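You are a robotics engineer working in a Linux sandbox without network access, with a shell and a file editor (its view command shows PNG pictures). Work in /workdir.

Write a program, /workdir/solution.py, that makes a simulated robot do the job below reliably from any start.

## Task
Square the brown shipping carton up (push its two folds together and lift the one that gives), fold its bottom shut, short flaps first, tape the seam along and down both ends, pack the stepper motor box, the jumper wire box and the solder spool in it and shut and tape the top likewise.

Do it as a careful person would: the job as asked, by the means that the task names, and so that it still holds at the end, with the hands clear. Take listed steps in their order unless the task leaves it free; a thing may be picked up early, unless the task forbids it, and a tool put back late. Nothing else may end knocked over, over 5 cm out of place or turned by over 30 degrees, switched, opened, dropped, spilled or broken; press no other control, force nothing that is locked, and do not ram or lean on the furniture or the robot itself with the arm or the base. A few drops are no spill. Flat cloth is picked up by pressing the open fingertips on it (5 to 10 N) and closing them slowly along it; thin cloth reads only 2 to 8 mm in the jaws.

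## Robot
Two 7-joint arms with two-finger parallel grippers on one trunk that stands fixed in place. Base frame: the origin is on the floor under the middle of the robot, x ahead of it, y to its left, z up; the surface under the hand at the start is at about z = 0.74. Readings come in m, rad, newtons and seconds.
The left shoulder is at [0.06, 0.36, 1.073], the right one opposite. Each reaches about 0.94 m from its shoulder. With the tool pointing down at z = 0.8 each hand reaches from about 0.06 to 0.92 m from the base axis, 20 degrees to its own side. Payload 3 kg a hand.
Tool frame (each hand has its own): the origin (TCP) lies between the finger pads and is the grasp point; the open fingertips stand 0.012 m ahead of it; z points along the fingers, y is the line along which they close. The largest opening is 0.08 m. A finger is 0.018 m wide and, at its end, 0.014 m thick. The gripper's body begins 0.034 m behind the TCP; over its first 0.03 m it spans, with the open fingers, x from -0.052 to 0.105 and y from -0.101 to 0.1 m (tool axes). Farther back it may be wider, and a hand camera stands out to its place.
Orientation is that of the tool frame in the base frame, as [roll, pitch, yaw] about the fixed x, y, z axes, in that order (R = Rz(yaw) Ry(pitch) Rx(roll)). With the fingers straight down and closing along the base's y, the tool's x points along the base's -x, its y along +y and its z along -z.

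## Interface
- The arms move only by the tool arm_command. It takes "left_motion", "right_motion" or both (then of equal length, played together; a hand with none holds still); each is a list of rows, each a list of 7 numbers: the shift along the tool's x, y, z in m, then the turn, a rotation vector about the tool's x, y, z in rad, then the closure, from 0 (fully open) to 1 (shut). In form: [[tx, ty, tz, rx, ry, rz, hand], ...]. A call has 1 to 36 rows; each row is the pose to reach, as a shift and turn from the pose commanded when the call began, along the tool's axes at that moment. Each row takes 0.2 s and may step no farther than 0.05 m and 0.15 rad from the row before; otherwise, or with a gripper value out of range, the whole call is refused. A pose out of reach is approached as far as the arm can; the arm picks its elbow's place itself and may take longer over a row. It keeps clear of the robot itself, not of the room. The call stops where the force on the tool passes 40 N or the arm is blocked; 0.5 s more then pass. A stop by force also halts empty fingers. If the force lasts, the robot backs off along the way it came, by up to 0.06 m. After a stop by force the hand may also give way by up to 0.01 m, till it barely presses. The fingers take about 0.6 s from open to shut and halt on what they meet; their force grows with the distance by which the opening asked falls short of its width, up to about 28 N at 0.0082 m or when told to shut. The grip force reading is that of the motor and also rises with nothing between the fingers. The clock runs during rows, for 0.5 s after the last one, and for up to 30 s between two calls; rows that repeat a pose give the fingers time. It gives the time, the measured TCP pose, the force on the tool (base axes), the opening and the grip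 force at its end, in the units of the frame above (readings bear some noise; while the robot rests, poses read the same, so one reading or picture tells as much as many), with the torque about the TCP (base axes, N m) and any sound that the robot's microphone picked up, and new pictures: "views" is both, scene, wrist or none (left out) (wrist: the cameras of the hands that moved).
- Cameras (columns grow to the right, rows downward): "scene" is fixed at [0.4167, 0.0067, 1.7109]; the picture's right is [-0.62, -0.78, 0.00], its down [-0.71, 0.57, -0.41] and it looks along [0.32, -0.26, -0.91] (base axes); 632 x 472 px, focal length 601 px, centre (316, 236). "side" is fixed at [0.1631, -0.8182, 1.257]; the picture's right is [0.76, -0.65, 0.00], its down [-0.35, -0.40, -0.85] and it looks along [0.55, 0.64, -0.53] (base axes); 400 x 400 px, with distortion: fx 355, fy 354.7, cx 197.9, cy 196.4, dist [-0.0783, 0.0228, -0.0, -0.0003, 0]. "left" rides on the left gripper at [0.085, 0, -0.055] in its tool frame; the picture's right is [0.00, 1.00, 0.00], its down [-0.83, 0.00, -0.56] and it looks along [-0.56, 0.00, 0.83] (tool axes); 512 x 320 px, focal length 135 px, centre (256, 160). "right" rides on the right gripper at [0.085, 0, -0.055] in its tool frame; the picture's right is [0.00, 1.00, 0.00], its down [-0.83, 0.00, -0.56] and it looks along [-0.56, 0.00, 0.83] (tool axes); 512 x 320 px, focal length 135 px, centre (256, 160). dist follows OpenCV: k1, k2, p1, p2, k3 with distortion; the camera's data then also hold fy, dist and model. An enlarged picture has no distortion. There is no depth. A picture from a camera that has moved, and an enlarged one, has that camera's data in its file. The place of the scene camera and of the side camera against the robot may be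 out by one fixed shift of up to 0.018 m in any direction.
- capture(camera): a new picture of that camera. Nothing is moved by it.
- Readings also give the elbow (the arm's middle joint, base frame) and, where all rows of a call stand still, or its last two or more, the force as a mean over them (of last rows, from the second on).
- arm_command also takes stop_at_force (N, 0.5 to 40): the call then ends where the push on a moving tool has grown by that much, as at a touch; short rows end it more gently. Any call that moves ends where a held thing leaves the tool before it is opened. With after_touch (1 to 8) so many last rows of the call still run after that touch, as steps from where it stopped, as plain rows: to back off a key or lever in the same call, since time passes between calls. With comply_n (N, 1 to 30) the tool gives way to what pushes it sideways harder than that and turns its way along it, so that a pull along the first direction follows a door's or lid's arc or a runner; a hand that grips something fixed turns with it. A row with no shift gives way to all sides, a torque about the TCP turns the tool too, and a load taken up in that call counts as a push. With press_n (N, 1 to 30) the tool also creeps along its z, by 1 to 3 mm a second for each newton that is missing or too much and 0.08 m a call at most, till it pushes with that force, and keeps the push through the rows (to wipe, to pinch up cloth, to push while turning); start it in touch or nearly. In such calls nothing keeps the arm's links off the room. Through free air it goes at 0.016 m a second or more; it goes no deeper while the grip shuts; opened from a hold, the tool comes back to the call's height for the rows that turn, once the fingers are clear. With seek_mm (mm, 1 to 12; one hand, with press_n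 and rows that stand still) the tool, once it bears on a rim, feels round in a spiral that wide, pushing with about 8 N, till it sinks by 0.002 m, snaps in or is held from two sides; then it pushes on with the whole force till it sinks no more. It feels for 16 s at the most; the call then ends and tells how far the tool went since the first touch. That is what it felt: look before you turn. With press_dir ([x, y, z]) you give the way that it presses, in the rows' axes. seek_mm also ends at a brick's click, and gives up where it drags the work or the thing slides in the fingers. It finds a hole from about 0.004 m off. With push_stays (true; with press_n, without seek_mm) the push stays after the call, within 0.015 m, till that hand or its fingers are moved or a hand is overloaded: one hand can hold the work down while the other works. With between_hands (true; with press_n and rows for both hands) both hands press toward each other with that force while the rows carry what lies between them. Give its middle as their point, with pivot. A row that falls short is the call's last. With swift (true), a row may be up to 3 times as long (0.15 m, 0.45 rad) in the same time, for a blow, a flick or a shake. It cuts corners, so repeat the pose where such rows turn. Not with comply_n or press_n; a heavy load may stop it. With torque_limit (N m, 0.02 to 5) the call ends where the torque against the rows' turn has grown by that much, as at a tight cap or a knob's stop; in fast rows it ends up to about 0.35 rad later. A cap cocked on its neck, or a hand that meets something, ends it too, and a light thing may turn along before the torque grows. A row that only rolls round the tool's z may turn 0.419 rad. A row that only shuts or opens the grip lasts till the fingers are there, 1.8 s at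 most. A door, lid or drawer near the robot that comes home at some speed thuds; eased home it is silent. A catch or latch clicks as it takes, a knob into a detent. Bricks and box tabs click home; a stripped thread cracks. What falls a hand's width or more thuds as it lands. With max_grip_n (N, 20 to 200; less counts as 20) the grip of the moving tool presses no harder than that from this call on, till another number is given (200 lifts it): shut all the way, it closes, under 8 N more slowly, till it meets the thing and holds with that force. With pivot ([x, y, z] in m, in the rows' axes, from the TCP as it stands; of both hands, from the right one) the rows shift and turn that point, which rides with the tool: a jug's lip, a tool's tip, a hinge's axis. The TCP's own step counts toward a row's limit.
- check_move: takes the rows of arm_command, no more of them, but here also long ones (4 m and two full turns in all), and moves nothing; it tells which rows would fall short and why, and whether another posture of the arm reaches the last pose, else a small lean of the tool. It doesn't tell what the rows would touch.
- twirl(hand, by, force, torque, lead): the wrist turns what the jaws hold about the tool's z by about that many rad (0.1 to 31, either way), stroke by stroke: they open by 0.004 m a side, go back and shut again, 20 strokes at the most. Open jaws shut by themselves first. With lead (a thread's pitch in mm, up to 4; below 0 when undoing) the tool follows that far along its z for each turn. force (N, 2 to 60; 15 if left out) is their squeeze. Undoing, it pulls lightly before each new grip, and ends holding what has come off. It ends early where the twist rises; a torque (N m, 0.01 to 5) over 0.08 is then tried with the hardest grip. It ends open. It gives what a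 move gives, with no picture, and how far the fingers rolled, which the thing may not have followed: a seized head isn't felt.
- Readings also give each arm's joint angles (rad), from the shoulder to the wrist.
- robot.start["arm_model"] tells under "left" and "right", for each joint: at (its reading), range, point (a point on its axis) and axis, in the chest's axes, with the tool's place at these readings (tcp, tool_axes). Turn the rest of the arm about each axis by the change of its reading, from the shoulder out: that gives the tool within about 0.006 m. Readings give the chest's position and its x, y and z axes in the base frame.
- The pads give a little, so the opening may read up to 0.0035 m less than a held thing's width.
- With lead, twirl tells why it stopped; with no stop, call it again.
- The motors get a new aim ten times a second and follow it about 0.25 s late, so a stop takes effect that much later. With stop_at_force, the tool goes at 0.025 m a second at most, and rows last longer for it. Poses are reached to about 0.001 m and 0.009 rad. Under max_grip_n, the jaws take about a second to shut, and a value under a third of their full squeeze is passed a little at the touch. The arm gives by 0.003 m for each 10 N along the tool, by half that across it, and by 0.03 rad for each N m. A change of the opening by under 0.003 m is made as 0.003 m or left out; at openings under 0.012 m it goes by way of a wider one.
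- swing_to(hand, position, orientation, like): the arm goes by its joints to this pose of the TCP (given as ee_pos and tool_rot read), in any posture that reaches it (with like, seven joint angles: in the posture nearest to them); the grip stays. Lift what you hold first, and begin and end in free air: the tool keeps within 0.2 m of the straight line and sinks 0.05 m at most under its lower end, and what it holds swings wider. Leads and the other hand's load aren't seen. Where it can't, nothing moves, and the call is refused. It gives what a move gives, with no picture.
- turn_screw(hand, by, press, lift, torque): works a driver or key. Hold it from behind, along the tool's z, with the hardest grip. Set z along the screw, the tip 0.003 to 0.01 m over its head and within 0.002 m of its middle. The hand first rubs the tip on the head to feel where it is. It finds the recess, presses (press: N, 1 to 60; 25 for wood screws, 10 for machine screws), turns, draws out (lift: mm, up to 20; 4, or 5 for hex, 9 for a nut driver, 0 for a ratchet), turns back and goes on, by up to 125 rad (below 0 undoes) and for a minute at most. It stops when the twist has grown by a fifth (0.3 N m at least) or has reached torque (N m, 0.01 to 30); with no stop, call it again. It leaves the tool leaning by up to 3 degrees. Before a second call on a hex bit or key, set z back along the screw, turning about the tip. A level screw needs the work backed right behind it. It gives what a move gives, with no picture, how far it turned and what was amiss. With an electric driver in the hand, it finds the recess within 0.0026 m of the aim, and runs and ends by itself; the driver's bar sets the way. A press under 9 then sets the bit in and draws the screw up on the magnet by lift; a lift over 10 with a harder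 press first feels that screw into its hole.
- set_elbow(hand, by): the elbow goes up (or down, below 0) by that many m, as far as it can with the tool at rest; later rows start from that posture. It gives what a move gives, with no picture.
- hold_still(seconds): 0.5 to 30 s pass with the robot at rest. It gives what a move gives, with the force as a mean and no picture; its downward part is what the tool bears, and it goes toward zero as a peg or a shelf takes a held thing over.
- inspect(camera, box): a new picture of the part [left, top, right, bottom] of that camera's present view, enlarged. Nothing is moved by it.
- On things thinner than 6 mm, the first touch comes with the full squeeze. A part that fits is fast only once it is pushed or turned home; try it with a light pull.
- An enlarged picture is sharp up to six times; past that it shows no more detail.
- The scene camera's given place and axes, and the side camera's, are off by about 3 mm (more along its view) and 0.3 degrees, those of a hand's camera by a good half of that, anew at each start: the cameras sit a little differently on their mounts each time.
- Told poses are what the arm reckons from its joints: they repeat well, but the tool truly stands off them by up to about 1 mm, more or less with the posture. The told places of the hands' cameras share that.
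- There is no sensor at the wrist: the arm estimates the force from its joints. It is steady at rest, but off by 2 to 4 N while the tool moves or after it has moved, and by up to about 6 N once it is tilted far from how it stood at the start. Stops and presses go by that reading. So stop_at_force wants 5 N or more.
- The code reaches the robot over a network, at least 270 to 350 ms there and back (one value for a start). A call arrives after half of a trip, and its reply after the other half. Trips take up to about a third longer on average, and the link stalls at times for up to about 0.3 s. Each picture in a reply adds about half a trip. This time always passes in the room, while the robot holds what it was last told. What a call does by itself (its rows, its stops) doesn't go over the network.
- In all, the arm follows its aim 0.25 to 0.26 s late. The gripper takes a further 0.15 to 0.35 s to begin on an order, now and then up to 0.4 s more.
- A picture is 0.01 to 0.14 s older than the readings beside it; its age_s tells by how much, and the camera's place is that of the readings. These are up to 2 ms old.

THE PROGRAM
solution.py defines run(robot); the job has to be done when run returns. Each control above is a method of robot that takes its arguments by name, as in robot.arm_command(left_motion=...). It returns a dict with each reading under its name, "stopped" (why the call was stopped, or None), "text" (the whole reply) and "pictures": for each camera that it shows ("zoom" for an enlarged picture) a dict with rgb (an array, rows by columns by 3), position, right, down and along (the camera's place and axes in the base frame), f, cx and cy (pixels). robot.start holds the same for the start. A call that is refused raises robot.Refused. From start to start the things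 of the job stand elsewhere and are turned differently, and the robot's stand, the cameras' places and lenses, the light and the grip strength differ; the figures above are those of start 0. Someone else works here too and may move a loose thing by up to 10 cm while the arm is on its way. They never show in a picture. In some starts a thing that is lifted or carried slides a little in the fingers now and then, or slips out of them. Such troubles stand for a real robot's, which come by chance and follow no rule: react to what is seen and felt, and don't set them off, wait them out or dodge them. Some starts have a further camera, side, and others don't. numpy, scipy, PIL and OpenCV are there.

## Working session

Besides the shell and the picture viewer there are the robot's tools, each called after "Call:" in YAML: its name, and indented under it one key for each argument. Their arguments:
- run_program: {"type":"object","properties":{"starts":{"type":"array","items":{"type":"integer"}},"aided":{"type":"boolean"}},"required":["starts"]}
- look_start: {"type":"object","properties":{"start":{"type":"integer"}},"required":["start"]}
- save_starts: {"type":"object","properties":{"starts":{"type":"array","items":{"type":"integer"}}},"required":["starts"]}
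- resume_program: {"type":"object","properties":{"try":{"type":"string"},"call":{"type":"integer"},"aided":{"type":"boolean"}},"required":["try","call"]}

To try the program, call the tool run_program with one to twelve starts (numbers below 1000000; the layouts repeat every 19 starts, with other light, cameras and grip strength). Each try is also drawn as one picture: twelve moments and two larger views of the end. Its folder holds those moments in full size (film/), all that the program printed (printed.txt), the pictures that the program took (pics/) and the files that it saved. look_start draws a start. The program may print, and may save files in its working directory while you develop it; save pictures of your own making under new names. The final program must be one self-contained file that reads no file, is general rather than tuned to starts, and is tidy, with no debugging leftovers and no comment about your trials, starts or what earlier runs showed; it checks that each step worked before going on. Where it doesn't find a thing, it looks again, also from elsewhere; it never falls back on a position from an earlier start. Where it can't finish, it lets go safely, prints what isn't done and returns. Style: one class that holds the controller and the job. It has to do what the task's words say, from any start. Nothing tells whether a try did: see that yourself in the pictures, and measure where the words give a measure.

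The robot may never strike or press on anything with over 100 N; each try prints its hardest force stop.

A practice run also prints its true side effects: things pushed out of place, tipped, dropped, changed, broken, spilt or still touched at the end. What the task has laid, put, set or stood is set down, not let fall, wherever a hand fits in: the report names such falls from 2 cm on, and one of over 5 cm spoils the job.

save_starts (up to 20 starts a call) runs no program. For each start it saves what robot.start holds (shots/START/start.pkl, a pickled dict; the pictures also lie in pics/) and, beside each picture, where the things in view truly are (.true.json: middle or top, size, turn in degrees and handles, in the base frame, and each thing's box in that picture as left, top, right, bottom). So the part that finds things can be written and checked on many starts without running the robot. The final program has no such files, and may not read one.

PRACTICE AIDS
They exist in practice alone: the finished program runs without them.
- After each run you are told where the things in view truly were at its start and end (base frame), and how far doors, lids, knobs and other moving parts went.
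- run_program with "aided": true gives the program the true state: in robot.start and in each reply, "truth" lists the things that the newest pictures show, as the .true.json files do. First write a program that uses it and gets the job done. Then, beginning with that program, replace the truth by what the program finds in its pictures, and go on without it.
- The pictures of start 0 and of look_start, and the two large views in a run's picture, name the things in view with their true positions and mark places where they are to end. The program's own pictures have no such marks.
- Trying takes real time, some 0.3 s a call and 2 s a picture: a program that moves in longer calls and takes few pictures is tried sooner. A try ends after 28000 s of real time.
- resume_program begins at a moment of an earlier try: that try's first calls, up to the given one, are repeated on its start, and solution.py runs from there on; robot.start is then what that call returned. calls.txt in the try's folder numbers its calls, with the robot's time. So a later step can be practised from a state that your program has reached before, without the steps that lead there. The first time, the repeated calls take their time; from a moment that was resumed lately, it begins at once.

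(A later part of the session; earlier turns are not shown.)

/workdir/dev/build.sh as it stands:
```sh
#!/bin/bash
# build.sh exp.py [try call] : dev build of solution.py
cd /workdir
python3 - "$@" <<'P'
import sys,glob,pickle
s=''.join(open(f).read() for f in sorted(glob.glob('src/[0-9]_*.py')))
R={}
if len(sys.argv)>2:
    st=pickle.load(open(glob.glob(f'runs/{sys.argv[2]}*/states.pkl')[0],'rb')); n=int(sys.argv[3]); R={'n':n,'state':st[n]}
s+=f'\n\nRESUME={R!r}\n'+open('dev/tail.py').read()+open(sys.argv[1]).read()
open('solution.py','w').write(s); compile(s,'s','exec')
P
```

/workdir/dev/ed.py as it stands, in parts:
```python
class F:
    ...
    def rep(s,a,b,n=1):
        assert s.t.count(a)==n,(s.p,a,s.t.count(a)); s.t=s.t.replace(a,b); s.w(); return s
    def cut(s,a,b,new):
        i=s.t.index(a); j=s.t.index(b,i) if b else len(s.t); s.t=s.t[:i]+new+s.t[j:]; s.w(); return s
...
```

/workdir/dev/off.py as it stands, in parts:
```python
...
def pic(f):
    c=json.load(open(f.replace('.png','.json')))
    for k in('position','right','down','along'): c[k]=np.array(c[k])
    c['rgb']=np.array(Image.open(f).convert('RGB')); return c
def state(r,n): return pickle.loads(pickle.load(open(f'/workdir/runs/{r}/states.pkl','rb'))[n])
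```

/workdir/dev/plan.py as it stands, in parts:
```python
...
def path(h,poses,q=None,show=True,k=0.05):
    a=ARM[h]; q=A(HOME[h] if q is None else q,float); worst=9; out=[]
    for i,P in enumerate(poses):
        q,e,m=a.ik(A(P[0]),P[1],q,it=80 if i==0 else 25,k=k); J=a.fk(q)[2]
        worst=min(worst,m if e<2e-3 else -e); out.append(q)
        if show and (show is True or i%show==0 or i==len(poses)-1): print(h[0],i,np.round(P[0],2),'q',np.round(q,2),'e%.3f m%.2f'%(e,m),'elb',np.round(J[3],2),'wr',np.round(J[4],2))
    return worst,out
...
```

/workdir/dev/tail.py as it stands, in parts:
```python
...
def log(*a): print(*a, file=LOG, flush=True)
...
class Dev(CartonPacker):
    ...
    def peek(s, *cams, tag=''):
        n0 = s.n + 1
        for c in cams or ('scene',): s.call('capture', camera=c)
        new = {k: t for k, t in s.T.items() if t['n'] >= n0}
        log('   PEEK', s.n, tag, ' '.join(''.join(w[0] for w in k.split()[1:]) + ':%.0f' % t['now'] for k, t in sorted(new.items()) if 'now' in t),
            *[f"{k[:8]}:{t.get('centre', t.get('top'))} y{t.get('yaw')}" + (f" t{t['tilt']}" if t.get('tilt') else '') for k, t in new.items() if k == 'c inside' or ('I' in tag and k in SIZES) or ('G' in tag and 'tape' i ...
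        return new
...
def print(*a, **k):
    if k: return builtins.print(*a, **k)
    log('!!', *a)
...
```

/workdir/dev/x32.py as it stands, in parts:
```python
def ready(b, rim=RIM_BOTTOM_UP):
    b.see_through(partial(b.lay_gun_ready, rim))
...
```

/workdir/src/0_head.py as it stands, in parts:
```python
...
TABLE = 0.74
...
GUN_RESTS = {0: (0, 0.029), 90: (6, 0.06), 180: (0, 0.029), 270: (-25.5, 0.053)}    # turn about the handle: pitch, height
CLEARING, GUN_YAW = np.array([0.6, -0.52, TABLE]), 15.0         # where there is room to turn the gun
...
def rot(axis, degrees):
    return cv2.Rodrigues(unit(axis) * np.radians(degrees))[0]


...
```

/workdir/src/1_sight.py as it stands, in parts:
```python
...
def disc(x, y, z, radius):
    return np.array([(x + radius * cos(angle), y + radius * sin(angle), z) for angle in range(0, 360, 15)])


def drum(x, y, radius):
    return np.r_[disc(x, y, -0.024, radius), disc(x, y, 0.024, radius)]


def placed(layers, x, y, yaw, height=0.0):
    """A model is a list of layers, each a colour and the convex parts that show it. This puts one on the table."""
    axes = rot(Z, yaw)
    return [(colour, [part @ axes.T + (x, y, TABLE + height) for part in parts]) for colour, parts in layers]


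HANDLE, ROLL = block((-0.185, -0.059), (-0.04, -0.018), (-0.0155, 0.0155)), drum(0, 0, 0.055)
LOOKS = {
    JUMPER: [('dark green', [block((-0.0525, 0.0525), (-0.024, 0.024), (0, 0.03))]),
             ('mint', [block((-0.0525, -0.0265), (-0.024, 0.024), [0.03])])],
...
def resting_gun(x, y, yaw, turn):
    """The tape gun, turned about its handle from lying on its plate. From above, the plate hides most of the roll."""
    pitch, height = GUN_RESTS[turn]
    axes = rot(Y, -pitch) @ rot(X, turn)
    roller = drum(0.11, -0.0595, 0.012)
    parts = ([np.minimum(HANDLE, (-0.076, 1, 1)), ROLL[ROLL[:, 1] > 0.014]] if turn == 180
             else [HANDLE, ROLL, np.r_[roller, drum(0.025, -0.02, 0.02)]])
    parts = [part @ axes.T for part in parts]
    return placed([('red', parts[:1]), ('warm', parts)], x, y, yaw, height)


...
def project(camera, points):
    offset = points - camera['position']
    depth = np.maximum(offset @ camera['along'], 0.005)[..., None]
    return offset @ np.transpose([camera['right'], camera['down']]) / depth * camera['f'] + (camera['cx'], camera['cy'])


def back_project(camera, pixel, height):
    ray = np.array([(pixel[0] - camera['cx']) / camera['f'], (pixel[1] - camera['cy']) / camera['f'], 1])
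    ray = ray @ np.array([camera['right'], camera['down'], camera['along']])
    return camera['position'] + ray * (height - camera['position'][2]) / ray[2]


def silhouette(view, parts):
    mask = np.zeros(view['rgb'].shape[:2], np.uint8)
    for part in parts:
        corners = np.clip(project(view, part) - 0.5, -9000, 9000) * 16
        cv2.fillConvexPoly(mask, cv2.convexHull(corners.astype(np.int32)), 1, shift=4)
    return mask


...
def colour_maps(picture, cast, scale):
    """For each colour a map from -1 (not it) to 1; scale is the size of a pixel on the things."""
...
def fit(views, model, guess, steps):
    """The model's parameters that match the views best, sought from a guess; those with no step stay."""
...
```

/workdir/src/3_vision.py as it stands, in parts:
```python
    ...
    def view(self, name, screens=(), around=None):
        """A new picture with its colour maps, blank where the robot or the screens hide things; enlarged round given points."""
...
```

```bash
cd /workdir && cat dev/ed.py dev/off.py && python3 tmp/g2.py
```

```text
class F:
    def __init__(s,n):
        import glob; s.p=glob.glob(f'/workdir/src/{n}*.py')[0]; s.t=open(s.p).read()
    def rep(s,a,b,n=1):
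        assert s.t.count(a)==n,(s.p,a,s.t.count(a)); s.t=s.t.replace(a,b); s.w(); return s
    def cut(s,a,b,new):
        i=s.t.index(a); j=s.t.index(b,i) if b else len(s.t); s.t=s.t[:i]+new+s.t[j:]; s.w(); return s
    def w(s): open(s.p,'w').write(s.t)
"""offline helpers: views from saved pictures"""
import pickle,json,glob,sys,numpy as np,cv2
from PIL import Image
exec(''.join(open(f).read() for f in sorted(glob.glob('/workdir/src/[01]_*.py'))))
def pic(f):
    c=json.load(open(f.replace('.png','.json')))
    for k in('position','right','down','along'): c[k]=np.array(c[k])
    c['rgb']=np.array(Image.open(f).convert('RGB')); return c
def state(r,n): return pickle.loads(pickle.load(open(f'/workdir/runs/{r}/states.pkl','rb'))[n])
388 | 0: q7 m-104 | 90: q22 m-105 | 180: q62 m51 err[ 1.5  5.6 -1.8] | 270: q0 m-152
391 | 0: q0 m-165 | 90: q0 m-88 | 180: q70 m68 err[ 5.4  5.5 -3.5] | 270: q0 m0
396 | 0: q18 m-93 | 90: q54 m1 | 180: q65 m60 err[ 6.2  8.8 -3.8] | 270: q0 m-136
```

View /workdir/tmp/a.png

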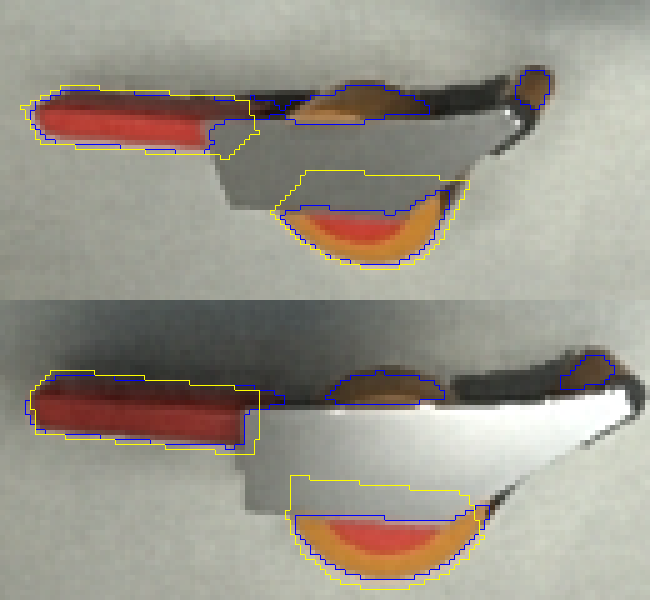

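```bash
cd /workdir && python3 - <<'P'
import sys; sys.path.insert(0,'dev')
from ed import F
F('1').cut("    roller = drum(0.11","    parts = [part @ axes.T","""    roller, face = drum(0.11, -0.0595, 0.012), disc(0, 0, -0.024, 0.055)
    parts = ([np.minimum(HANDLE, (-0.076, 1, 1)), face[face[:, 1] > 0.014], face[face[:, 1] < -0.038], roller[:24]] if turn == 180
             else [HANDLE, ROLL, np.r_[roller, drum(0.025, -0.02, 0.02)]])
""")
P
python3 tmp/g2.py; python3 tmp/g1.py
```

```text
388 | 0: q7 m-104 | 90: q22 m-105 | 180: q66 m79 err[-10.5   9.3   2.9] | 270: q0 m-152
391 | 0: q0 m-165 | 90: q0 m-88 | 180: q69 m77 err[-5.4  3.5  0.9] | 270: q0 m0
396 | 0: q18 m-93 | 90: q54 m1 | 180: q68 m94 err[-9.3  3.6  2.9] | 270: q0 m-136
246 | 270 | 0: q76 m325 | 90: q49 m28 | 180: q0 m-37 | 270: q90 m391 err[ 3.  -0.8  0.6]
251 | 270 | 0: q58 m208 | 90: q63 m272 | 180: q49 m160 | 270: q95 m483 err[2.3 0.6 0.1]
254 | 270 | 0: q56 m121 | 90: q57 m116 | 180: q44 m61 | 270: q80 m262 err[0.4 3.9 1.1]
284 | 90 | 0: q0 m22 | 90: q64 m152 err[ 0.6 -1.5  0.3] | 180: q32 m40 | 270: q33 m33
288 | 90 | 0: q0 m75 | 90: q79 m190 err[-1.4  1.1 -0.3] | 180: q43 m61 | 270: q32 m64
291 | 90 | 0: q0 m8 | 90: q85 m191 err[-0.8  5.5 -1.9] | 180: q66 m119 | 270: q0 m-143
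231 | 0 | 0: q90 m238 err[ 4.7 -0.1 -0.1] | 90: q68 m153 | 180: q50 m94 | 270: q54 m113
233 | 0 | 0: q92 m323 err[2.9 1.  0.2] | 90: q72 m236 | 180: q66 m159 | 270: q43 m20
```

View /workdir/tmp/a.png

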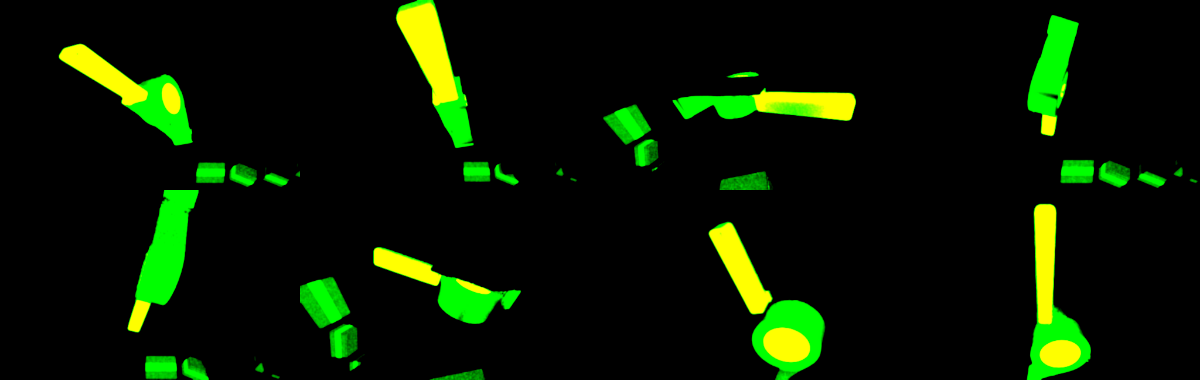

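```bash
cd /workdir && cat > tmp/g3.py <<'P'
import sys; sys.path.insert(0,'/workdir/dev')
from off import *
cast=state('057_start6',192)['cameras']['right']['cast']
ims=[]
for f in (388,391,396):
    v=pic(f'runs/061_start6/pics/{f}_right.png'); c=np.array([.589,-.533,TABLE]); yaw=87
    sc=(c-v['position'])@v['along']/v['f']; v=dict(v,scale=sc,**colour_maps(v,cast,sc)); o=[]
    g=fit([v],resting_gun,(c[0]+.005,c[1]-.005,yaw+5,180),(.006,.006,8,0)); u=project(v,c).astype(int); K=4
    row=[]
    for gg in (g,(c[0],c[1],yaw,180)):
        im=cv2.resize(np.ascontiguousarray(v['rgb'][...,::-1]),None,fx=K,fy=K,interpolation=cv2.INTER_NEAREST)
        w=cv2.resize(np.uint8(v['warm']>0),None,fx=K,fy=K,interpolation=cv2.INTER_NEAREST); cv2.drawContours(im,cv2.findContours(w,cv2.RETR_LIST,cv2.CHAIN_APPROX_NONE)[0],-1,(255,0,0),1)
        m=cv2.resize(silhouette(v,resting_gun(*gg)[1][1]),None,fx=K,fy=K,interpolation=cv2.INTER_NEAREST); cv2.drawContours(im,cv2.findContours(m,cv2.RETR_LIST,cv2.CHAIN_APPROX_NONE)[0],-1,(0,255,255),1)
        row.append(im[(u[1]-30)*K:(u[1]+30)*K,(u[0]-75)*K:(u[0]+55)*K])
    ims.append(np.hstack(row)); print(np.round(g,3), v['position'])
cv2.imwrite('/workdir/tmp/a.png',np.vstack(ims))
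P
python3 tmp/g3.py; grep -a "tape gun" runs/061_start6/*.txt | tail -3 | cut -c1-400
```

```text
[  0.579  -0.524  89.857 180.   ] [ 0.3659 -0.3295  1.1368]
[  0.584  -0.529  87.923 180.   ] [ 0.4155 -0.5591  1.1068]
[  0.58   -0.529  89.937 180.   ] [ 0.2453 -0.42    1.176 ]
runs/061_start6/log.txt:   s347 scene q52 (0.515,-0.814,266,180) tape gun
runs/061_start6/log.txt:   s348 right q57 (0.589,-0.529,85,180) tape gun
runs/061_start6/log.txt:LookupError: the tape gun is not to be seen
```

View /workdir/tmp/a.png

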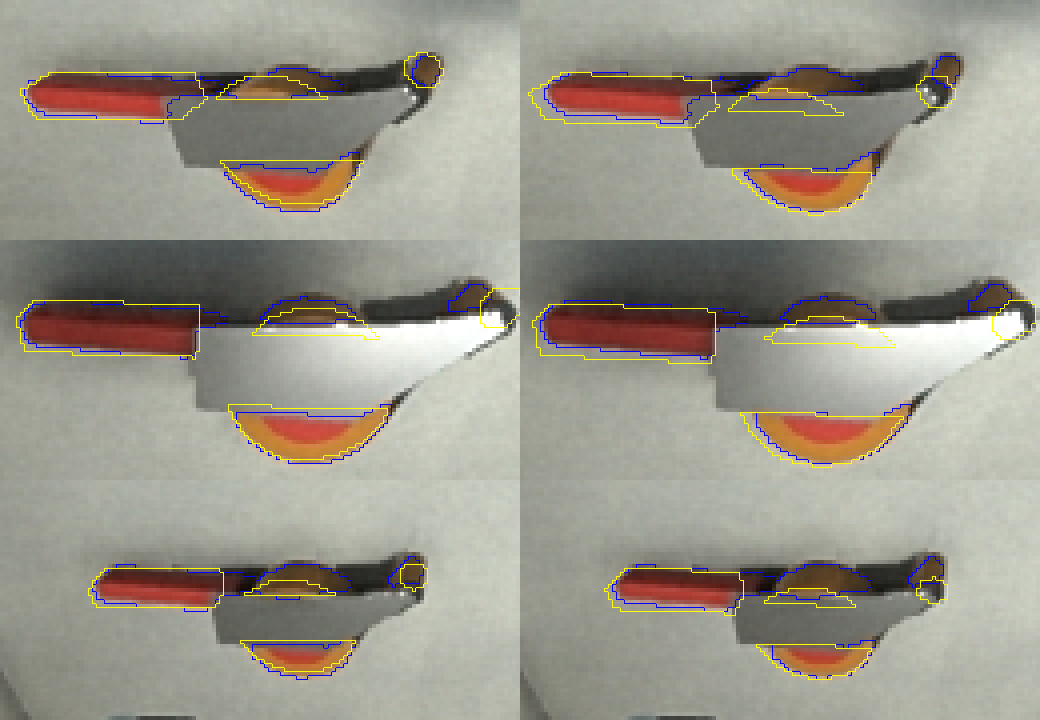

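```bash
cd /workdir && cat > tmp/g4.py <<'P'
import sys; sys.path.insert(0,'/workdir/dev')
from off import *
v=pic(f'runs/061_start6/pics/391_right.png'); c=np.array([.589,-.533,TABLE]); yaw=87
u=project(v,c).astype(int)
for p in [(715,325),(718,410),(915,412),(1033,342),(1030,325)]:
    px=((p[0]-520)/4+u[0]-75,(p[1]-240)/4+u[1]-30)
    w=back_project(v,px,TABLE+.057)
    print(np.round((w-c-Z*.029)@rot(Z,yaw)@rot(X,180),3))
P
python3 tmp/g4.py
```

```text
[-0.071 -0.049 -0.028]
[-0.07   0.011 -0.028]
[ 0.061  0.005 -0.028]
[ 0.124 -0.048 -0.028]
[ 0.119 -0.058 -0.028]
```

```bash
cd /workdir && python3 - <<'P'
import sys; sys.path.insert(0,'dev')
from ed import F
F('1').cut('    """The tape gun, turned about',"    return placed([('red'",'''    """The tape gun, turned about its handle from lying on its plate."""
    pitch, height = GUN_RESTS[turn]
    parts = [HANDLE, ROLL, np.r_[drum(0.11, -0.0595, 0.012), drum(0.025, -0.02, 0.02)]]
    cover = [HIDDEN_BY, PLATE] * (turn == 180)
    parts, cover = ([part @ (rot(Y, -pitch) @ rot(X, turn)).T for part in group] for group in (parts, cover))
''').rep("[('red', parts[:1]), ('warm', parts)]","[('red', parts[:1] + cover), ('warm', parts + cover)]").rep("""    mask = np.zeros(view['rgb'].shape[:2], np.uint8)
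    for part in parts:
        corners = np.clip(project(view, part) - 0.5, -9000, 9000) * 16
        cv2.fillConvexPoly(mask, cv2.convexHull(corners.astype(np.int32)), 1, shift=4)
""","""    mask, shade = np.zeros(view['rgb'].shape[:2], np.uint8), 1
    for part in parts:
        if len(part):
            corners = np.clip(project(view, part) - 0.5, -9000, 9000) * 16
            cv2.fillConvexPoly(mask, cv2.convexHull(corners.astype(np.int32)), shade, shift=4)
        else:
            shade = 0
""").rep("LOOKS = {\n","""PLATE = np.array([(x, y, -0.028) for x, y in ((-0.071, -0.047), (-0.071, 0.014), (0.06, 0.012), (0.124, -0.044), (0.119, -0.053))])
HIDDEN_BY = np.empty((0, 3))                                    # in a list of parts: those after it hide those before it
LOOKS = {
""")
P
python3 tmp/g2.py; python3 tmp/g1.py; python3 tmp/g3.py
```

```text
Traceback (most recent call last):
  File "/workdir/tmp/g2.py", line 9, in <module>
    g=fit([v],resting_gun,(c[0]+.005,c[1]-.005,yaw+5,t),(.006,.006,8,0)); o.append(f"{t}: q{likeness([v],resting_gun(*g))*100:.0f} m{match([v],resting_gun(*g))*1e4:.0f}"+(f" err{np.round([(g[0]-c[0])*1e3,(g[1]-c[1])*1e3,g[2]-yaw],1)}" if t==180 else ''))
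  File "<string>", line 322, in fit
  File "<string>", line 322, in <lambda>
  File "<string>", line 214, in resting_gun
TypeError: can't multiply sequence by non-int of type 'numpy.bool'
Traceback (most recent call last):
  File "/workdir/tmp/g1.py", line 11, in <module>
    g=fit([v],resting_gun,(c[0]+.005,c[1]-.005,yaw+5,t),(.006,.006,8,0)); o.append(f"{t}: q{likeness([v],resting_gun(*g))*100:.0f} m{match([v],resting_gun(*g))*1e4:.0f}"+(f" err{np.round([(g[0]-c[0])*1e3,(g[1]-c[1])*1e3,g[2]-yaw],1)}" if t==turn else ''))
  File "<string>", line 322, in fit
  File "<string>", line 322, in <lambda>
  File "<string>", line 214, in resting_gun
TypeError: can't multiply sequence by non-int of type 'numpy.bool'
Traceback (most recent call last):
  File "/workdir/tmp/g3.py", line 8, in <module>
    g=fit([v],resting_gun,(c[0]+.005,c[1]-.005,yaw+5,180),(.006,.006,8,0)); u=project(v,c).astype(int); K=4
  File "<string>", line 322, in fit
  File "<string>", line 322, in <lambda>
  File "<string>", line 214, in resting_gun
TypeError: can't multiply sequence by non-int of type 'numpy.bool'
```

View /workdir/tmp/a.png

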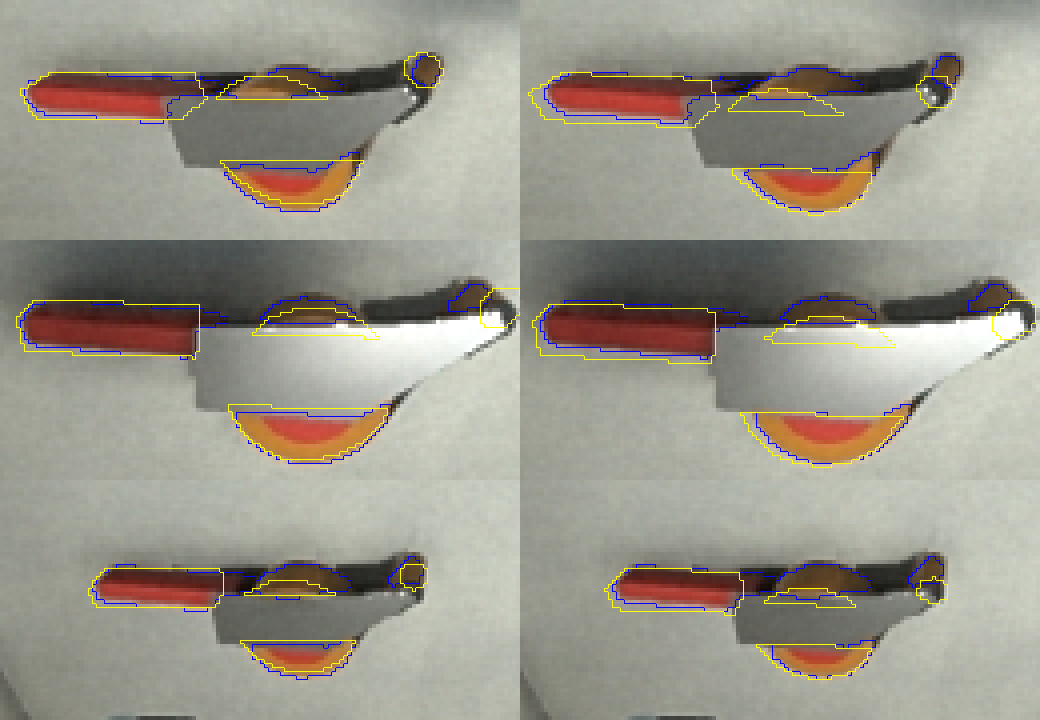

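```bash
cd /workdir && python3 - <<'P'
import sys; sys.path.insert(0,'dev')
from ed import F
F('1').cut("    parts = [HANDLE, ROLL, np.r_","\n\ndef lying_carton","""    parts = [HANDLE, ROLL, np.r_[drum(0.11, -0.0595, 0.012), drum(0.025, -0.02, 0.02)]] + ([HIDDEN_BY, PLATE] if turn == 180 else [])
    parts = [part @ (rot(Y, -pitch) @ rot(X, turn)).T for part in parts]
    return placed([('red', parts[:1]), ('warm', parts)], x, y, yaw, height)
""")
P
python3 tmp/g2.py 2>&1 | tail -4; python3 tmp/g1.py 2>&1 | tail -9; python3 tmp/g3.py 2>&1 | tail -3
```

```text
388 | 0: q7 m-104 | 90: q22 m-105 | 180: q60 m59 err[-2.5  7.5  0.4] | 270: q0 m-152
391 | 0: q0 m-165 | 90: q0 m-88 | 180: q65 m60 err[-2.9  7.7 -0. ] | 270: q0 m0
396 | 0: q18 m-93 | 90: q54 m1 | 180: q66 m82 err[-3.1  6.   0.6] | 270: q0 m-136
246 | 270 | 0: q76 m325 | 90: q49 m28 | 180: q31 m-0 | 270: q90 m391 err[ 3.  -0.8  0.6]
251 | 270 | 0: q58 m208 | 90: q63 m272 | 180: q47 m156 | 270: q95 m483 err[2.3 0.6 0.1]
254 | 270 | 0: q56 m121 | 90: q57 m116 | 180: q41 m38 | 270: q80 m262 err[0.4 3.9 1.1]
284 | 90 | 0: q0 m22 | 90: q64 m152 err[ 0.6 -1.5  0.3] | 180: q24 m39 | 270: q33 m33
288 | 90 | 0: q0 m75 | 90: q79 m190 err[-1.4  1.1 -0.3] | 180: q41 m73 | 270: q32 m64
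291 | 90 | 0: q0 m8 | 90: q85 m191 err[-0.8  5.5 -1.9] | 180: q63 m109 | 270: q0 m-143
231 | 0 | 0: q90 m238 err[ 4.7 -0.1 -0.1] | 90: q68 m153 | 180: q68 m127 | 270: q54 m113
233 | 0 | 0: q92 m323 err[2.9 1.  0.2] | 90: q72 m236 | 180: q45 m93 | 270: q43 m20
[  0.587  -0.526  87.445 180.   ] [ 0.3659 -0.3295  1.1368]
[  0.586  -0.525  86.967 180.   ] [ 0.4155 -0.5591  1.1068]
[  0.586  -0.527  87.555 180.   ] [ 0.2453 -0.42    1.176 ]
```

View /workdir/tmp/a.png

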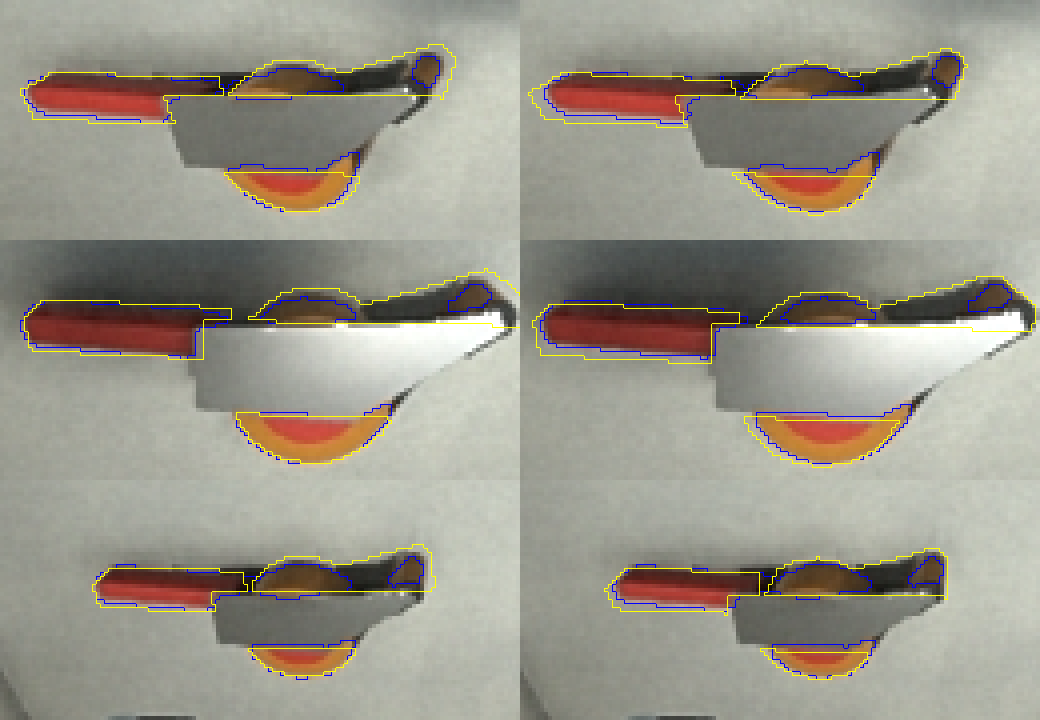

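```bash
cd /workdir && python3 - <<'P'
import sys; sys.path.insert(0,'dev')
from ed import F
F('1').cut("    parts = [HANDLE, ROLL, np.r_","    parts = [part @","""    parts = [HANDLE, ROLL, HIDDEN_BY, PLATE] if turn == 180 else [HANDLE, ROLL, NOSE]
""").rep("PLATE = np.array","NOSE = np.r_[drum(0.11, -0.0595, 0.012), drum(0.025, -0.02, 0.02)]\nPLATE = np.array").rep("(-0.185, -0.059)","(-0.183, -0.063)")
P
python3 tmp/g2.py 2>&1 | tail -4; python3 tmp/g1.py 2>&1 | tail -9
```

```text
388 | 0: q3 m-104 | 90: q20 m-102 | 180: q67 m81 err[-2.8  5.5  0.4] | 270: q0 m-146
391 | 0: q0 m-130 | 90: q0 m-88 | 180: q74 m88 err[-1.7  4.5 -0.4] | 270: q0 m0
396 | 0: q13 m-94 | 90: q55 m2 | 180: q73 m102 err[ 0.   6.4 -1.8] | 270: q0 m-138
246 | 270 | 0: q74 m317 | 90: q0 m-28 | 180: q51 m55 | 270: q89 m386 err[ 2.  -1.3  1.1]
251 | 270 | 0: q57 m205 | 90: q62 m267 | 180: q51 m172 | 270: q94 m480 err[ 0.7 -0.1  0. ]
254 | 270 | 0: q45 m36 | 90: q55 m95 | 180: q41 m35 | 270: q79 m259 err[-2.   3.4  0.9]
284 | 90 | 0: q0 m25 | 90: q65 m153 err[ 0.4 -1.3  0.4] | 180: q42 m56 | 270: q31 m33
288 | 90 | 0: q0 m76 | 90: q80 m192 err[-0.7  1.  -0.3] | 180: q42 m73 | 270: q25 m65
291 | 90 | 0: q0 m10 | 90: q84 m189 err[ 0.7  3.7 -1.2] | 180: q65 m105 | 270: q0 m-135
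231 | 0 | 0: q88 m235 err[ 6.3 -0.7 -0.5] | 90: q68 m154 | 180: q54 m112 | 270: q53 m111
233 | 0 | 0: q91 m319 err[0.7 0.2 0.1] | 90: q71 m233 | 180: q65 m149 | 270: q44 m24
```

```bash
cd /workdir && grep -n "#33[0-9]\|#34[0-9]\|m33\|m34\|!!" runs/061_start6/log.txt | cut -c1-170 | tail -22; cat > dev/x33.py <<'P'
def main(b):
    b.gun = b.gun or (CLEARING, 15)
    ready(b); log('== READY', b.n); b.peek('scene', 'right', tag='G')
P
sed -n '1,/^def main/p' dev/x32.py | head -n -1 > dev/lib3.py; cat dev/lib3.py dev/lib2.py dev/x33.py > dev/_x.py; dev/build.sh dev/_x.py 061_start6 336
```

```text
119:#330 t633 run_tape |l e[0,0,0] F[0,1,-1]
120:!! Starting over, since a move was cut short (stopped in row 25 (right hand): the held thing left the tool; the commanded pose is now the measured one).
121:#331 t639 put_gun_back |r e[0,0,0] F[1,-1,-1] gap0.0 heard: thud stopped in row 25 (right hand): the held thing left the tool; the commanded pose is now the measured 
122:#332 t642 back_off |l e[0,0,0] F[-1,0,-4] |r e[0,0,0] F[-1,0,0]
123:#333 t643 go_home |l e[0,-1,-1] F[-2,0,-2] |r e[0,0,-1] F[0,0,1]
124:#334 t647 go_home |l e[0,-1,0] F[-1,-1,-2]
125:#335 t649 go_home |r e[0,1,0] F[0,0,0]
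126:   m337 meas sr q0 (0.792,-0.638,-39,270) d193 tape gun err(203,-105,-125.9) TRUE180 tilt176
127:#338 t652 locate |r e[0,1,0] F[0,0,0]
130:#341 t656 locate |r e[0,1,0] F[1,-2,-1]
133:#344 t659 go_home |r e[0,0,0] F[1,0,-1]
134:#345 t661 go_home |r e[0,0,0] F[1,-2,0]
135:#346 t663 locate |r e[0,0,0] F[1,0,-1]
```

```bash
cd /workdir && dev/build.sh dev/_x.py 061_start6 335; cat runs/061_start6/calls.txt | sed -n '333,338p' | cut -c1-100
```

```text
333 643.1 s arm_command
334 647.4 s swing_to
335 649.3 s swing_to
336 649.7 s inspect
337 650.2 s inspect
338 651.7 s arm_command
```

Call:
resume_program:
  try: "061_start6"
  call: 335
  aided: true

```text
start 6: the program ran to its end; ended at 663 s after 16 calls; force stops 0; side effects: spares gun on the floor; picture: runs/065_start6/film.png
truly, at the start (base frame, m): brown shipping carton middle [0.522, -0.162, 0.742], turned -131.0 degrees; stepper motor box middle [0.53, 0.087, 0.764], turned 152.0 degrees; brown shipping carton inside top [0.489, -0.133, 0.818], turned -131.0 degrees; jumper wire box middle [0.748, -0.119, 0.755], turned 67.0 degrees; solder spool middle [0.74, 0.112, 0.755], turned -98.0 degrees; brown shipping carton back top flap middle [0.49, -0.334, 0.751], turned to 0.0 degrees (shut 90.0, open 0.0); brown shipping carton back wall middle [0.423, -0.275, 0.751], turned to 178.0 degrees (shut 90.0, open 0.0); brown shipping carton front top flap middle [0.589, -0.221, 0.742], turned to 0.0 degrees (shut 90.0, open 0.0); brown shipping carton left top flap middle [0.609, -0.192, 0.748], turned to 0.0 degrees (shut 90.0, open 0.0); brown shipping carton back bottom flap middle [0.356, -0.216, 0.751], turned to 0.0 degrees (shut 90.0, open 0.0); brown shipping carton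 left wall middle [0.545, -0.136, 0.748], turned to 2.0 degrees (shut 90.0, open 0.0); brown shipping carton right bottom flap middle [0.336, -0.245, 0.744], turned to -0.0 degrees (shut 90.0, open 0.0); red tape gun middle [0.642, -0.498, 0.769], turned 10.0 degrees; purple resistor block middle [0.612, 0.418, 0.765], turned -90.0 degrees; brown shipping carton front bottom flap middle [0.455, -0.104, 0.742], turned to 0.0 degrees (shut 90.0, open 0.0); blue resistor block middle [0.682, 0.418, 0.765], turned -90.0 degrees
truly, at the end (base frame, m): brown shipping carton middle [0.543, 0.027, 0.866], turned -159.0 degrees; stepper motor box middle [0.741, 0.07, 0.764], turned 45.0 degrees; brown shipping carton inside top [0.571, -0.044, 0.911], turned -159.0 degrees; jumper wire box middle [0.78, 0.2, 0.755], turned 90.0 degrees; solder spool middle [0.68, 0.21, 0.755], turned 27.0 degrees; brown shipping carton front bottom flap middle [0.557, -0.008, 0.917], turned to 90.4 degrees (shut 90.0, open 0.0); brown shipping carton left bottom flap middle [0.636, -0.017, 0.911], turned to 93.6 degrees (shut 90.0, open 0.0); brown shipping carton right bottom flap middle [0.499, -0.073, 0.911], turned to 94.0 degrees (shut 90.0, open 0.0); brown shipping carton front top flap middle [0.543, 0.027, 0.778], turned to 0.0 degrees (shut 90.0, open 0.0); purple resistor block middle [0.612, 0.418, 0.765], turned -90.0 degrees; brown shipping carton back bottom flap middle [0.578, -0.083, 0.917], turned to 90.4 degrees (shut 90.0, open 0.0); brown shipping carton right wall middle [0.463, -0.086, 0.866], turned to 87.4 degrees (shut 90.0, open 0.0); brown shipping carton left wall middle [0.672, -0.005, 0.866], turned to 87.4 degrees (shut 90.0, open 0.0); transistor block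 middle [0.612, 0.47, 0.766], turned -90.0 degrees; blue resistor block middle [0.682, 0.418, 0.765], turned -90.0 degrees; block holder middle [0.647, 0.47, 0.748], turned -90.0 degrees
truly, parts that move: brown shipping carton back top flap turns from 90 (shut) to 0 (open) degrees: 0 at the start, 0 to 1.4 on the way, 1.4 at the end; brown shipping carton back wall turns from 90 (shut) to 0 (open) degrees: 178 at the start, 92.6 to 178 on the way, 92.6 at the end; brown shipping carton front top flap turns from 90 (shut) to 0 (open) degrees: 0 at the start, -0.8 to 1.1 on the way, 0 at the end; brown shipping carton left top flap turns from 90 (shut) to 0 (open) degrees: 0 at the start, 0 to 3.3 on the way, 1.4 at the end; brown shipping carton back bottom flap turns from 90 (shut) to 0 (open) degrees: 0 at the start, 0 to 90.4 on the way, 90.4 at the end; brown shipping carton left wall turns from 90 (shut) to 0 (open) degrees: 2 at the start, 2 to 87.4 on the way, 87.4 at the end; brown shipping carton right bottom flap turns from 90 (shut) to 0 (open) degrees: -0 at the start, -0 to 94 on the way, 94 at the end; brown shipping carton front bottom flap turns from 90 (shut) to 0 (open) degrees: 0 at the start, 0 to 90.4 on the way, 90.4 at the end
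```

```bash
cd /workdir && cat runs/065_start6/log.txt | cut -c1-200; cat runs/065_start6/printed.txt | tail; tail -5 runs/061_start6/log.txt | cut -c1-200
```

```text
   m337 meas sr q0 (1.098,-0.781,-64,0) d515 tape gun
#338 t650 locate |r e[0,0,0] F[1,0,-1]
   s339 scene q0 
   s340 right q0 
#341 t654 locate |r e[0,1,0] F[0,0,-1]
   s342 scene q0 
   s343 right q0 
#344 t657 go_home |r e[0,0,0] F[1,0,0]
#345 t658 go_home |r e[0,0,0] F[2,-1,0]
#346 t660 locate |r e[0,0,0] F[3,0,-2]
   s347 scene q0 
   s348 right q0 
^^^^^^^^^^^^^^^^^^^^^^^^^^^^^^^^^^^^^^^^^^^^
  File "solution.py", line 572, in find_gun
    x, y, yaw, turn = self.locate(GUN, resting_gun, self.gun, [(turn,) for turn in GUN_RESTS], (0.006, 0.006, 8, 0), cameras, screens)
                      ~~~~~~~~~~~^^^^^^^^^^^^^^^^^^^^^^^^^^^^^^^^^^^^^^^^^^^^^^^^^^^^^^^^^^^^^^^^^^^^^^^^^^^^^^^^^^^^^^^^^^^^^^^^^^^^^
  File "solution.py", line 563, in locate
    raise LookupError(f'the {what} is not to be seen')
LookupError: the tape gun is not to be seen

   PEEK 351 IG bbf:90 fbf:90 ftf:0 lbf:94 lw:87 rbf:94 rw:87 stepper :[0.741, 0.07, 0.764] y45.0 c inside:[0.571, -0.044, 0.911] y-159.0 jumper w:[0.78, 0.2, 0.755] y90.0 solder s:[0.68, 0.21, 0.755] 
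  File "solution.py", line 556, in locate
    raise LookupError(f'the {what} is not to be seen')
LookupError: the tape gun is not to be seen

   PEEK 351 IG bbf:90 fbf:90 ftf:0 lbf:94 lw:87 rbf:94 rw:87 stepper :[0.741, 0.07, 0.764] y45.0 c inside:[0.588, -0.039, 0.911] y-159.0 jumper w:[0.78, 0.2, 0.755] y90.0 solder s:[0.68, 0.21, 0.755] 
```

View /workdir/runs/065_start6/film.png

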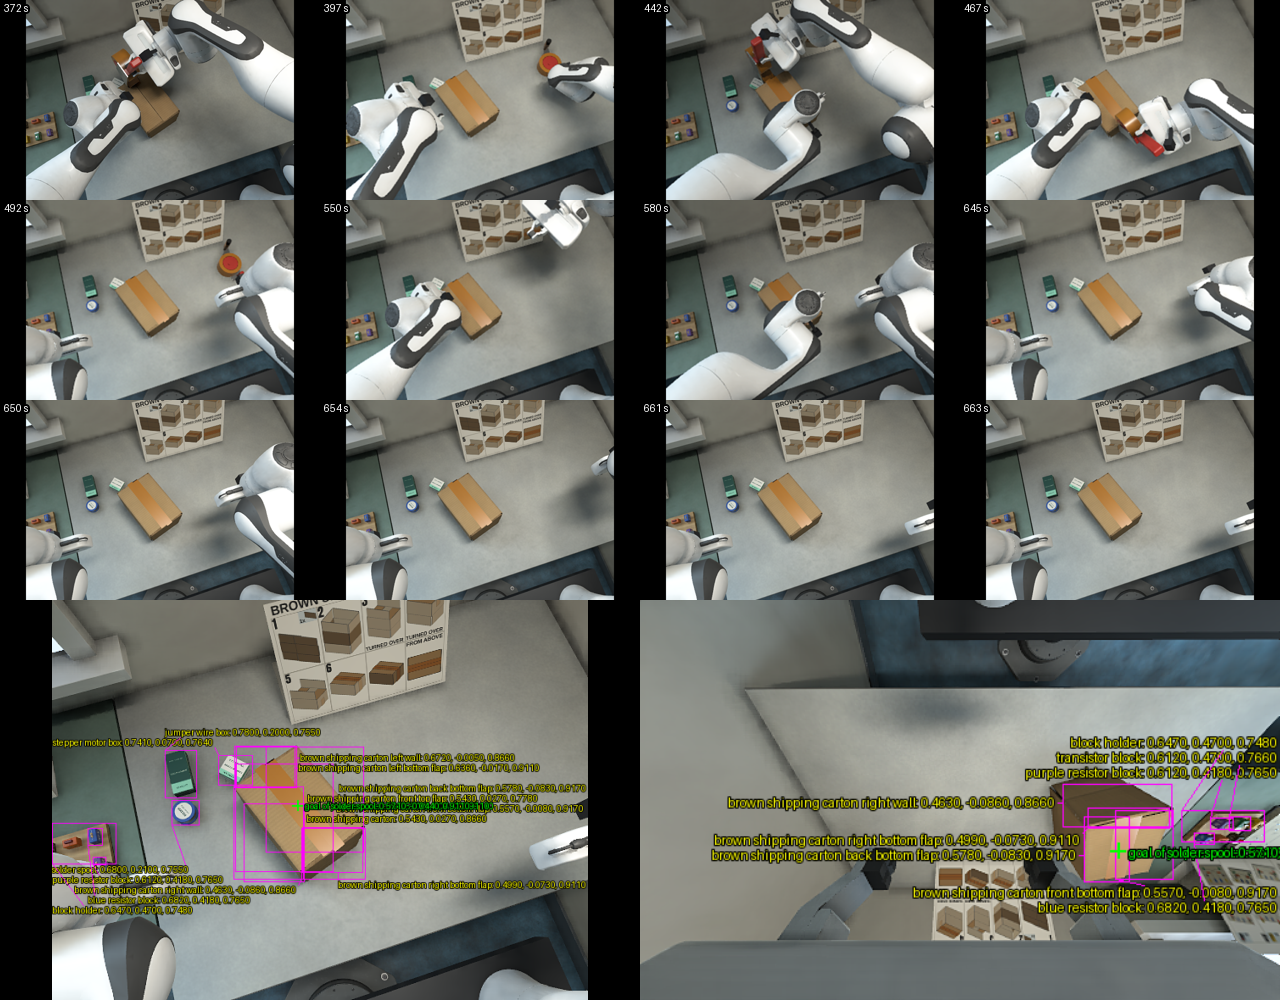

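```bash
cd /workdir && grep -n "^==" runs/057_start7/log.txt runs/057_start3/log.txt runs/057_start6/log.txt| cut -c1-120 | grep " [4567] "
```

```text
runs/057_start7/log.txt:110:== 4 fold the bottom's long flaps @140 t220
runs/057_start7/log.txt:122:== 5 tape the bottom @157 t244
runs/057_start7/log.txt:158:== 6 turn it upright @199 t327
runs/057_start7/log.txt:180:== 7 open the top's long flaps @228 t375
runs/057_start3/log.txt:152:== 4 fold the bottom's long flaps @185 t296
runs/057_start3/log.txt:164:== 5 tape the bottom @202 t321
runs/057_start3/log.txt:200:== 6 turn it upright @244 t405
runs/057_start3/log.txt:222:== 7 open the top's long flaps @273 t451
runs/057_start6/log.txt:146:== 4 fold the bottom's long flaps @175 t298
runs/057_start6/log.txt:158:== 5 tape the bottom @192 t323
```

```bash
cd /workdir && cat dev/x32.py dev/lib2.py > dev/_x.py; dev/build.sh dev/_x.py 057_start7 157
```

```text
(no output)
```

Call:
resume_program:
  try: "057_start7"
  call: 157
  aided: true

```text
start 7: the program ran to its end; ended at 873 s after 335 calls; force stops 0; side effects: none; picture: runs/066_start7/film.png
truly, at the start (base frame, m): stepper motor box middle [0.702, 0.068, 0.764], turned -51.0 degrees; brown shipping carton inside top [0.697, -0.068, 0.818], turned -153.0 degrees; jumper wire box middle [0.709, 0.192, 0.755], turned 134.0 degrees; solder spool middle [0.86, 0.143, 0.755], turned 130.0 degrees; brown shipping carton back wall middle [0.583, -0.176, 0.751], turned to 178.0 degrees (shut 90.0, open 0.0); brown shipping carton back top flap middle [0.623, -0.255, 0.751], turned to 0.0 degrees (shut 90.0, open 0.0); brown shipping carton back bottom flap middle [0.543, -0.096, 0.751], turned to 0.0 degrees (shut 90.0, open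 0.0); brown shipping carton right bottom flap middle [0.514, -0.116, 0.744], turned to -0.0 degrees (shut 90.0, open 0.0); brown shipping carton front top flap middle [0.757, -0.187, 0.742], turned to 0.0 degrees (shut 90.0, open 0.0); brown shipping carton left wall middle [0.748, -0.092, 0.748], turned to 2.0 degrees (shut 90.0, open 0.0); brown shipping carton front bottom flap middle [0.677, -0.029, 0.742], turned to 0.0 degrees (shut 90.0, open 0.0); brown shipping carton left top flap middle [0.787, -0.168, 0.748], turned to 0.0 degrees (shut 90.0, open 0.0); brown shipping carton left bottom flap middle [0.71, -0.016, 0.748], turned to 0.0 degrees (shut 90.0, open 0.0); purple resistor block middle [0.662, 0.518, 0.765], turned -90.0 degrees; blue resistor block middle [0.732, 0.518, 0.765], turned -90.0 degrees; red tape gun middle [0.739, -0.514, 0.769], turned 13.0 degrees
truly, at the end (base frame, m): brown shipping carton middle [0.56, 0.028, 0.866], turned -157.0 degrees; stepper motor box middle [0.775, 0.099, 0.764], turned -15.0 degrees; brown shipping carton inside top [0.59, -0.043, 0.911], turned -157.0 degrees; jumper wire box middle [0.709, 0.192, 0.755], turned 134.0 degrees; solder spool middle [0.86, 0.143, 0.755], turned 130.0 degrees; red tape gun middle [0.527, -0.467, 0.789], turned -128.0 degrees; brown shipping carton front bottom flap middle [0.574, -0.007, 0.917], turned to 90.4 degrees (shut 90.0, open 0.0); brown shipping carton right bottom flap middle [0.519, -0.075, 0.909], turned to 95.9 degrees (shut 90.0, open 0.0); brown shipping carton left bottom flap middle [0.654, -0.014, 0.911], turned to 93.8 degrees (shut 90.0, open 0.0); brown shipping carton front top flap middle [0.56, 0.027, 0.778], turned to 1.7 degrees (shut 90.0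, open 0.0); brown shipping carton back bottom flap middle [0.599, -0.081, 0.917], turned to 90.4 degrees (shut 90.0, open 0.0); brown shipping carton right wall middle [0.484, -0.088, 0.866], turned to 87.4 degrees (shut 90.0, open 0.0); brown shipping carton left wall middle [0.69, -0.001, 0.866], turned to 87.4 degrees (shut 90.0, open 0.0); brown shipping carton back wall middle [0.614, -0.116, 0.866], turned to 92.6 degrees (shut 90.0, open 0.0)
truly, parts that move: brown shipping carton back wall turns from 90 (shut) to 0 (open) degrees: 178 at the start, 49.2 to 178 on the way, 92.6 at the end; brown shipping carton back top flap turns from 90 (shut) to 0 (open) degrees: 0 at the start, 0 to 1.5 on the way, 1.3 at the end; brown shipping carton back bottom flap turns from 90 (shut) to 0 (open) degrees: 0 at the start, -6.8 to 90.5 on the way, 90.4 at the end; brown shipping carton right bottom flap turns from 90 (shut) to 0 (open) degrees: -0 at the start, -0.1 to 161 on the way, 95.9 at the end; brown shipping carton front top flap turns from 90 (shut) to 0 (open) degrees: 0 at the start, -0.3 to 1.7 on the way, 1.7 at the end; brown shipping carton left wall turns from 90 (shut) to 0 (open) degrees: 2 at the start, 2 to 130.8 on the way, 87.4 at the end; brown shipping carton front bottom flap turns from 90 (shut) to 0 (open) degrees: 0 at the start, -1.9 to 90.4 on the way, 90.4 at the end; brown shipping carton left top flap turns from 90 (shut) to 0 (open) degrees: 0 at the start, 0 to 0 on the way, 0 at the end
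```

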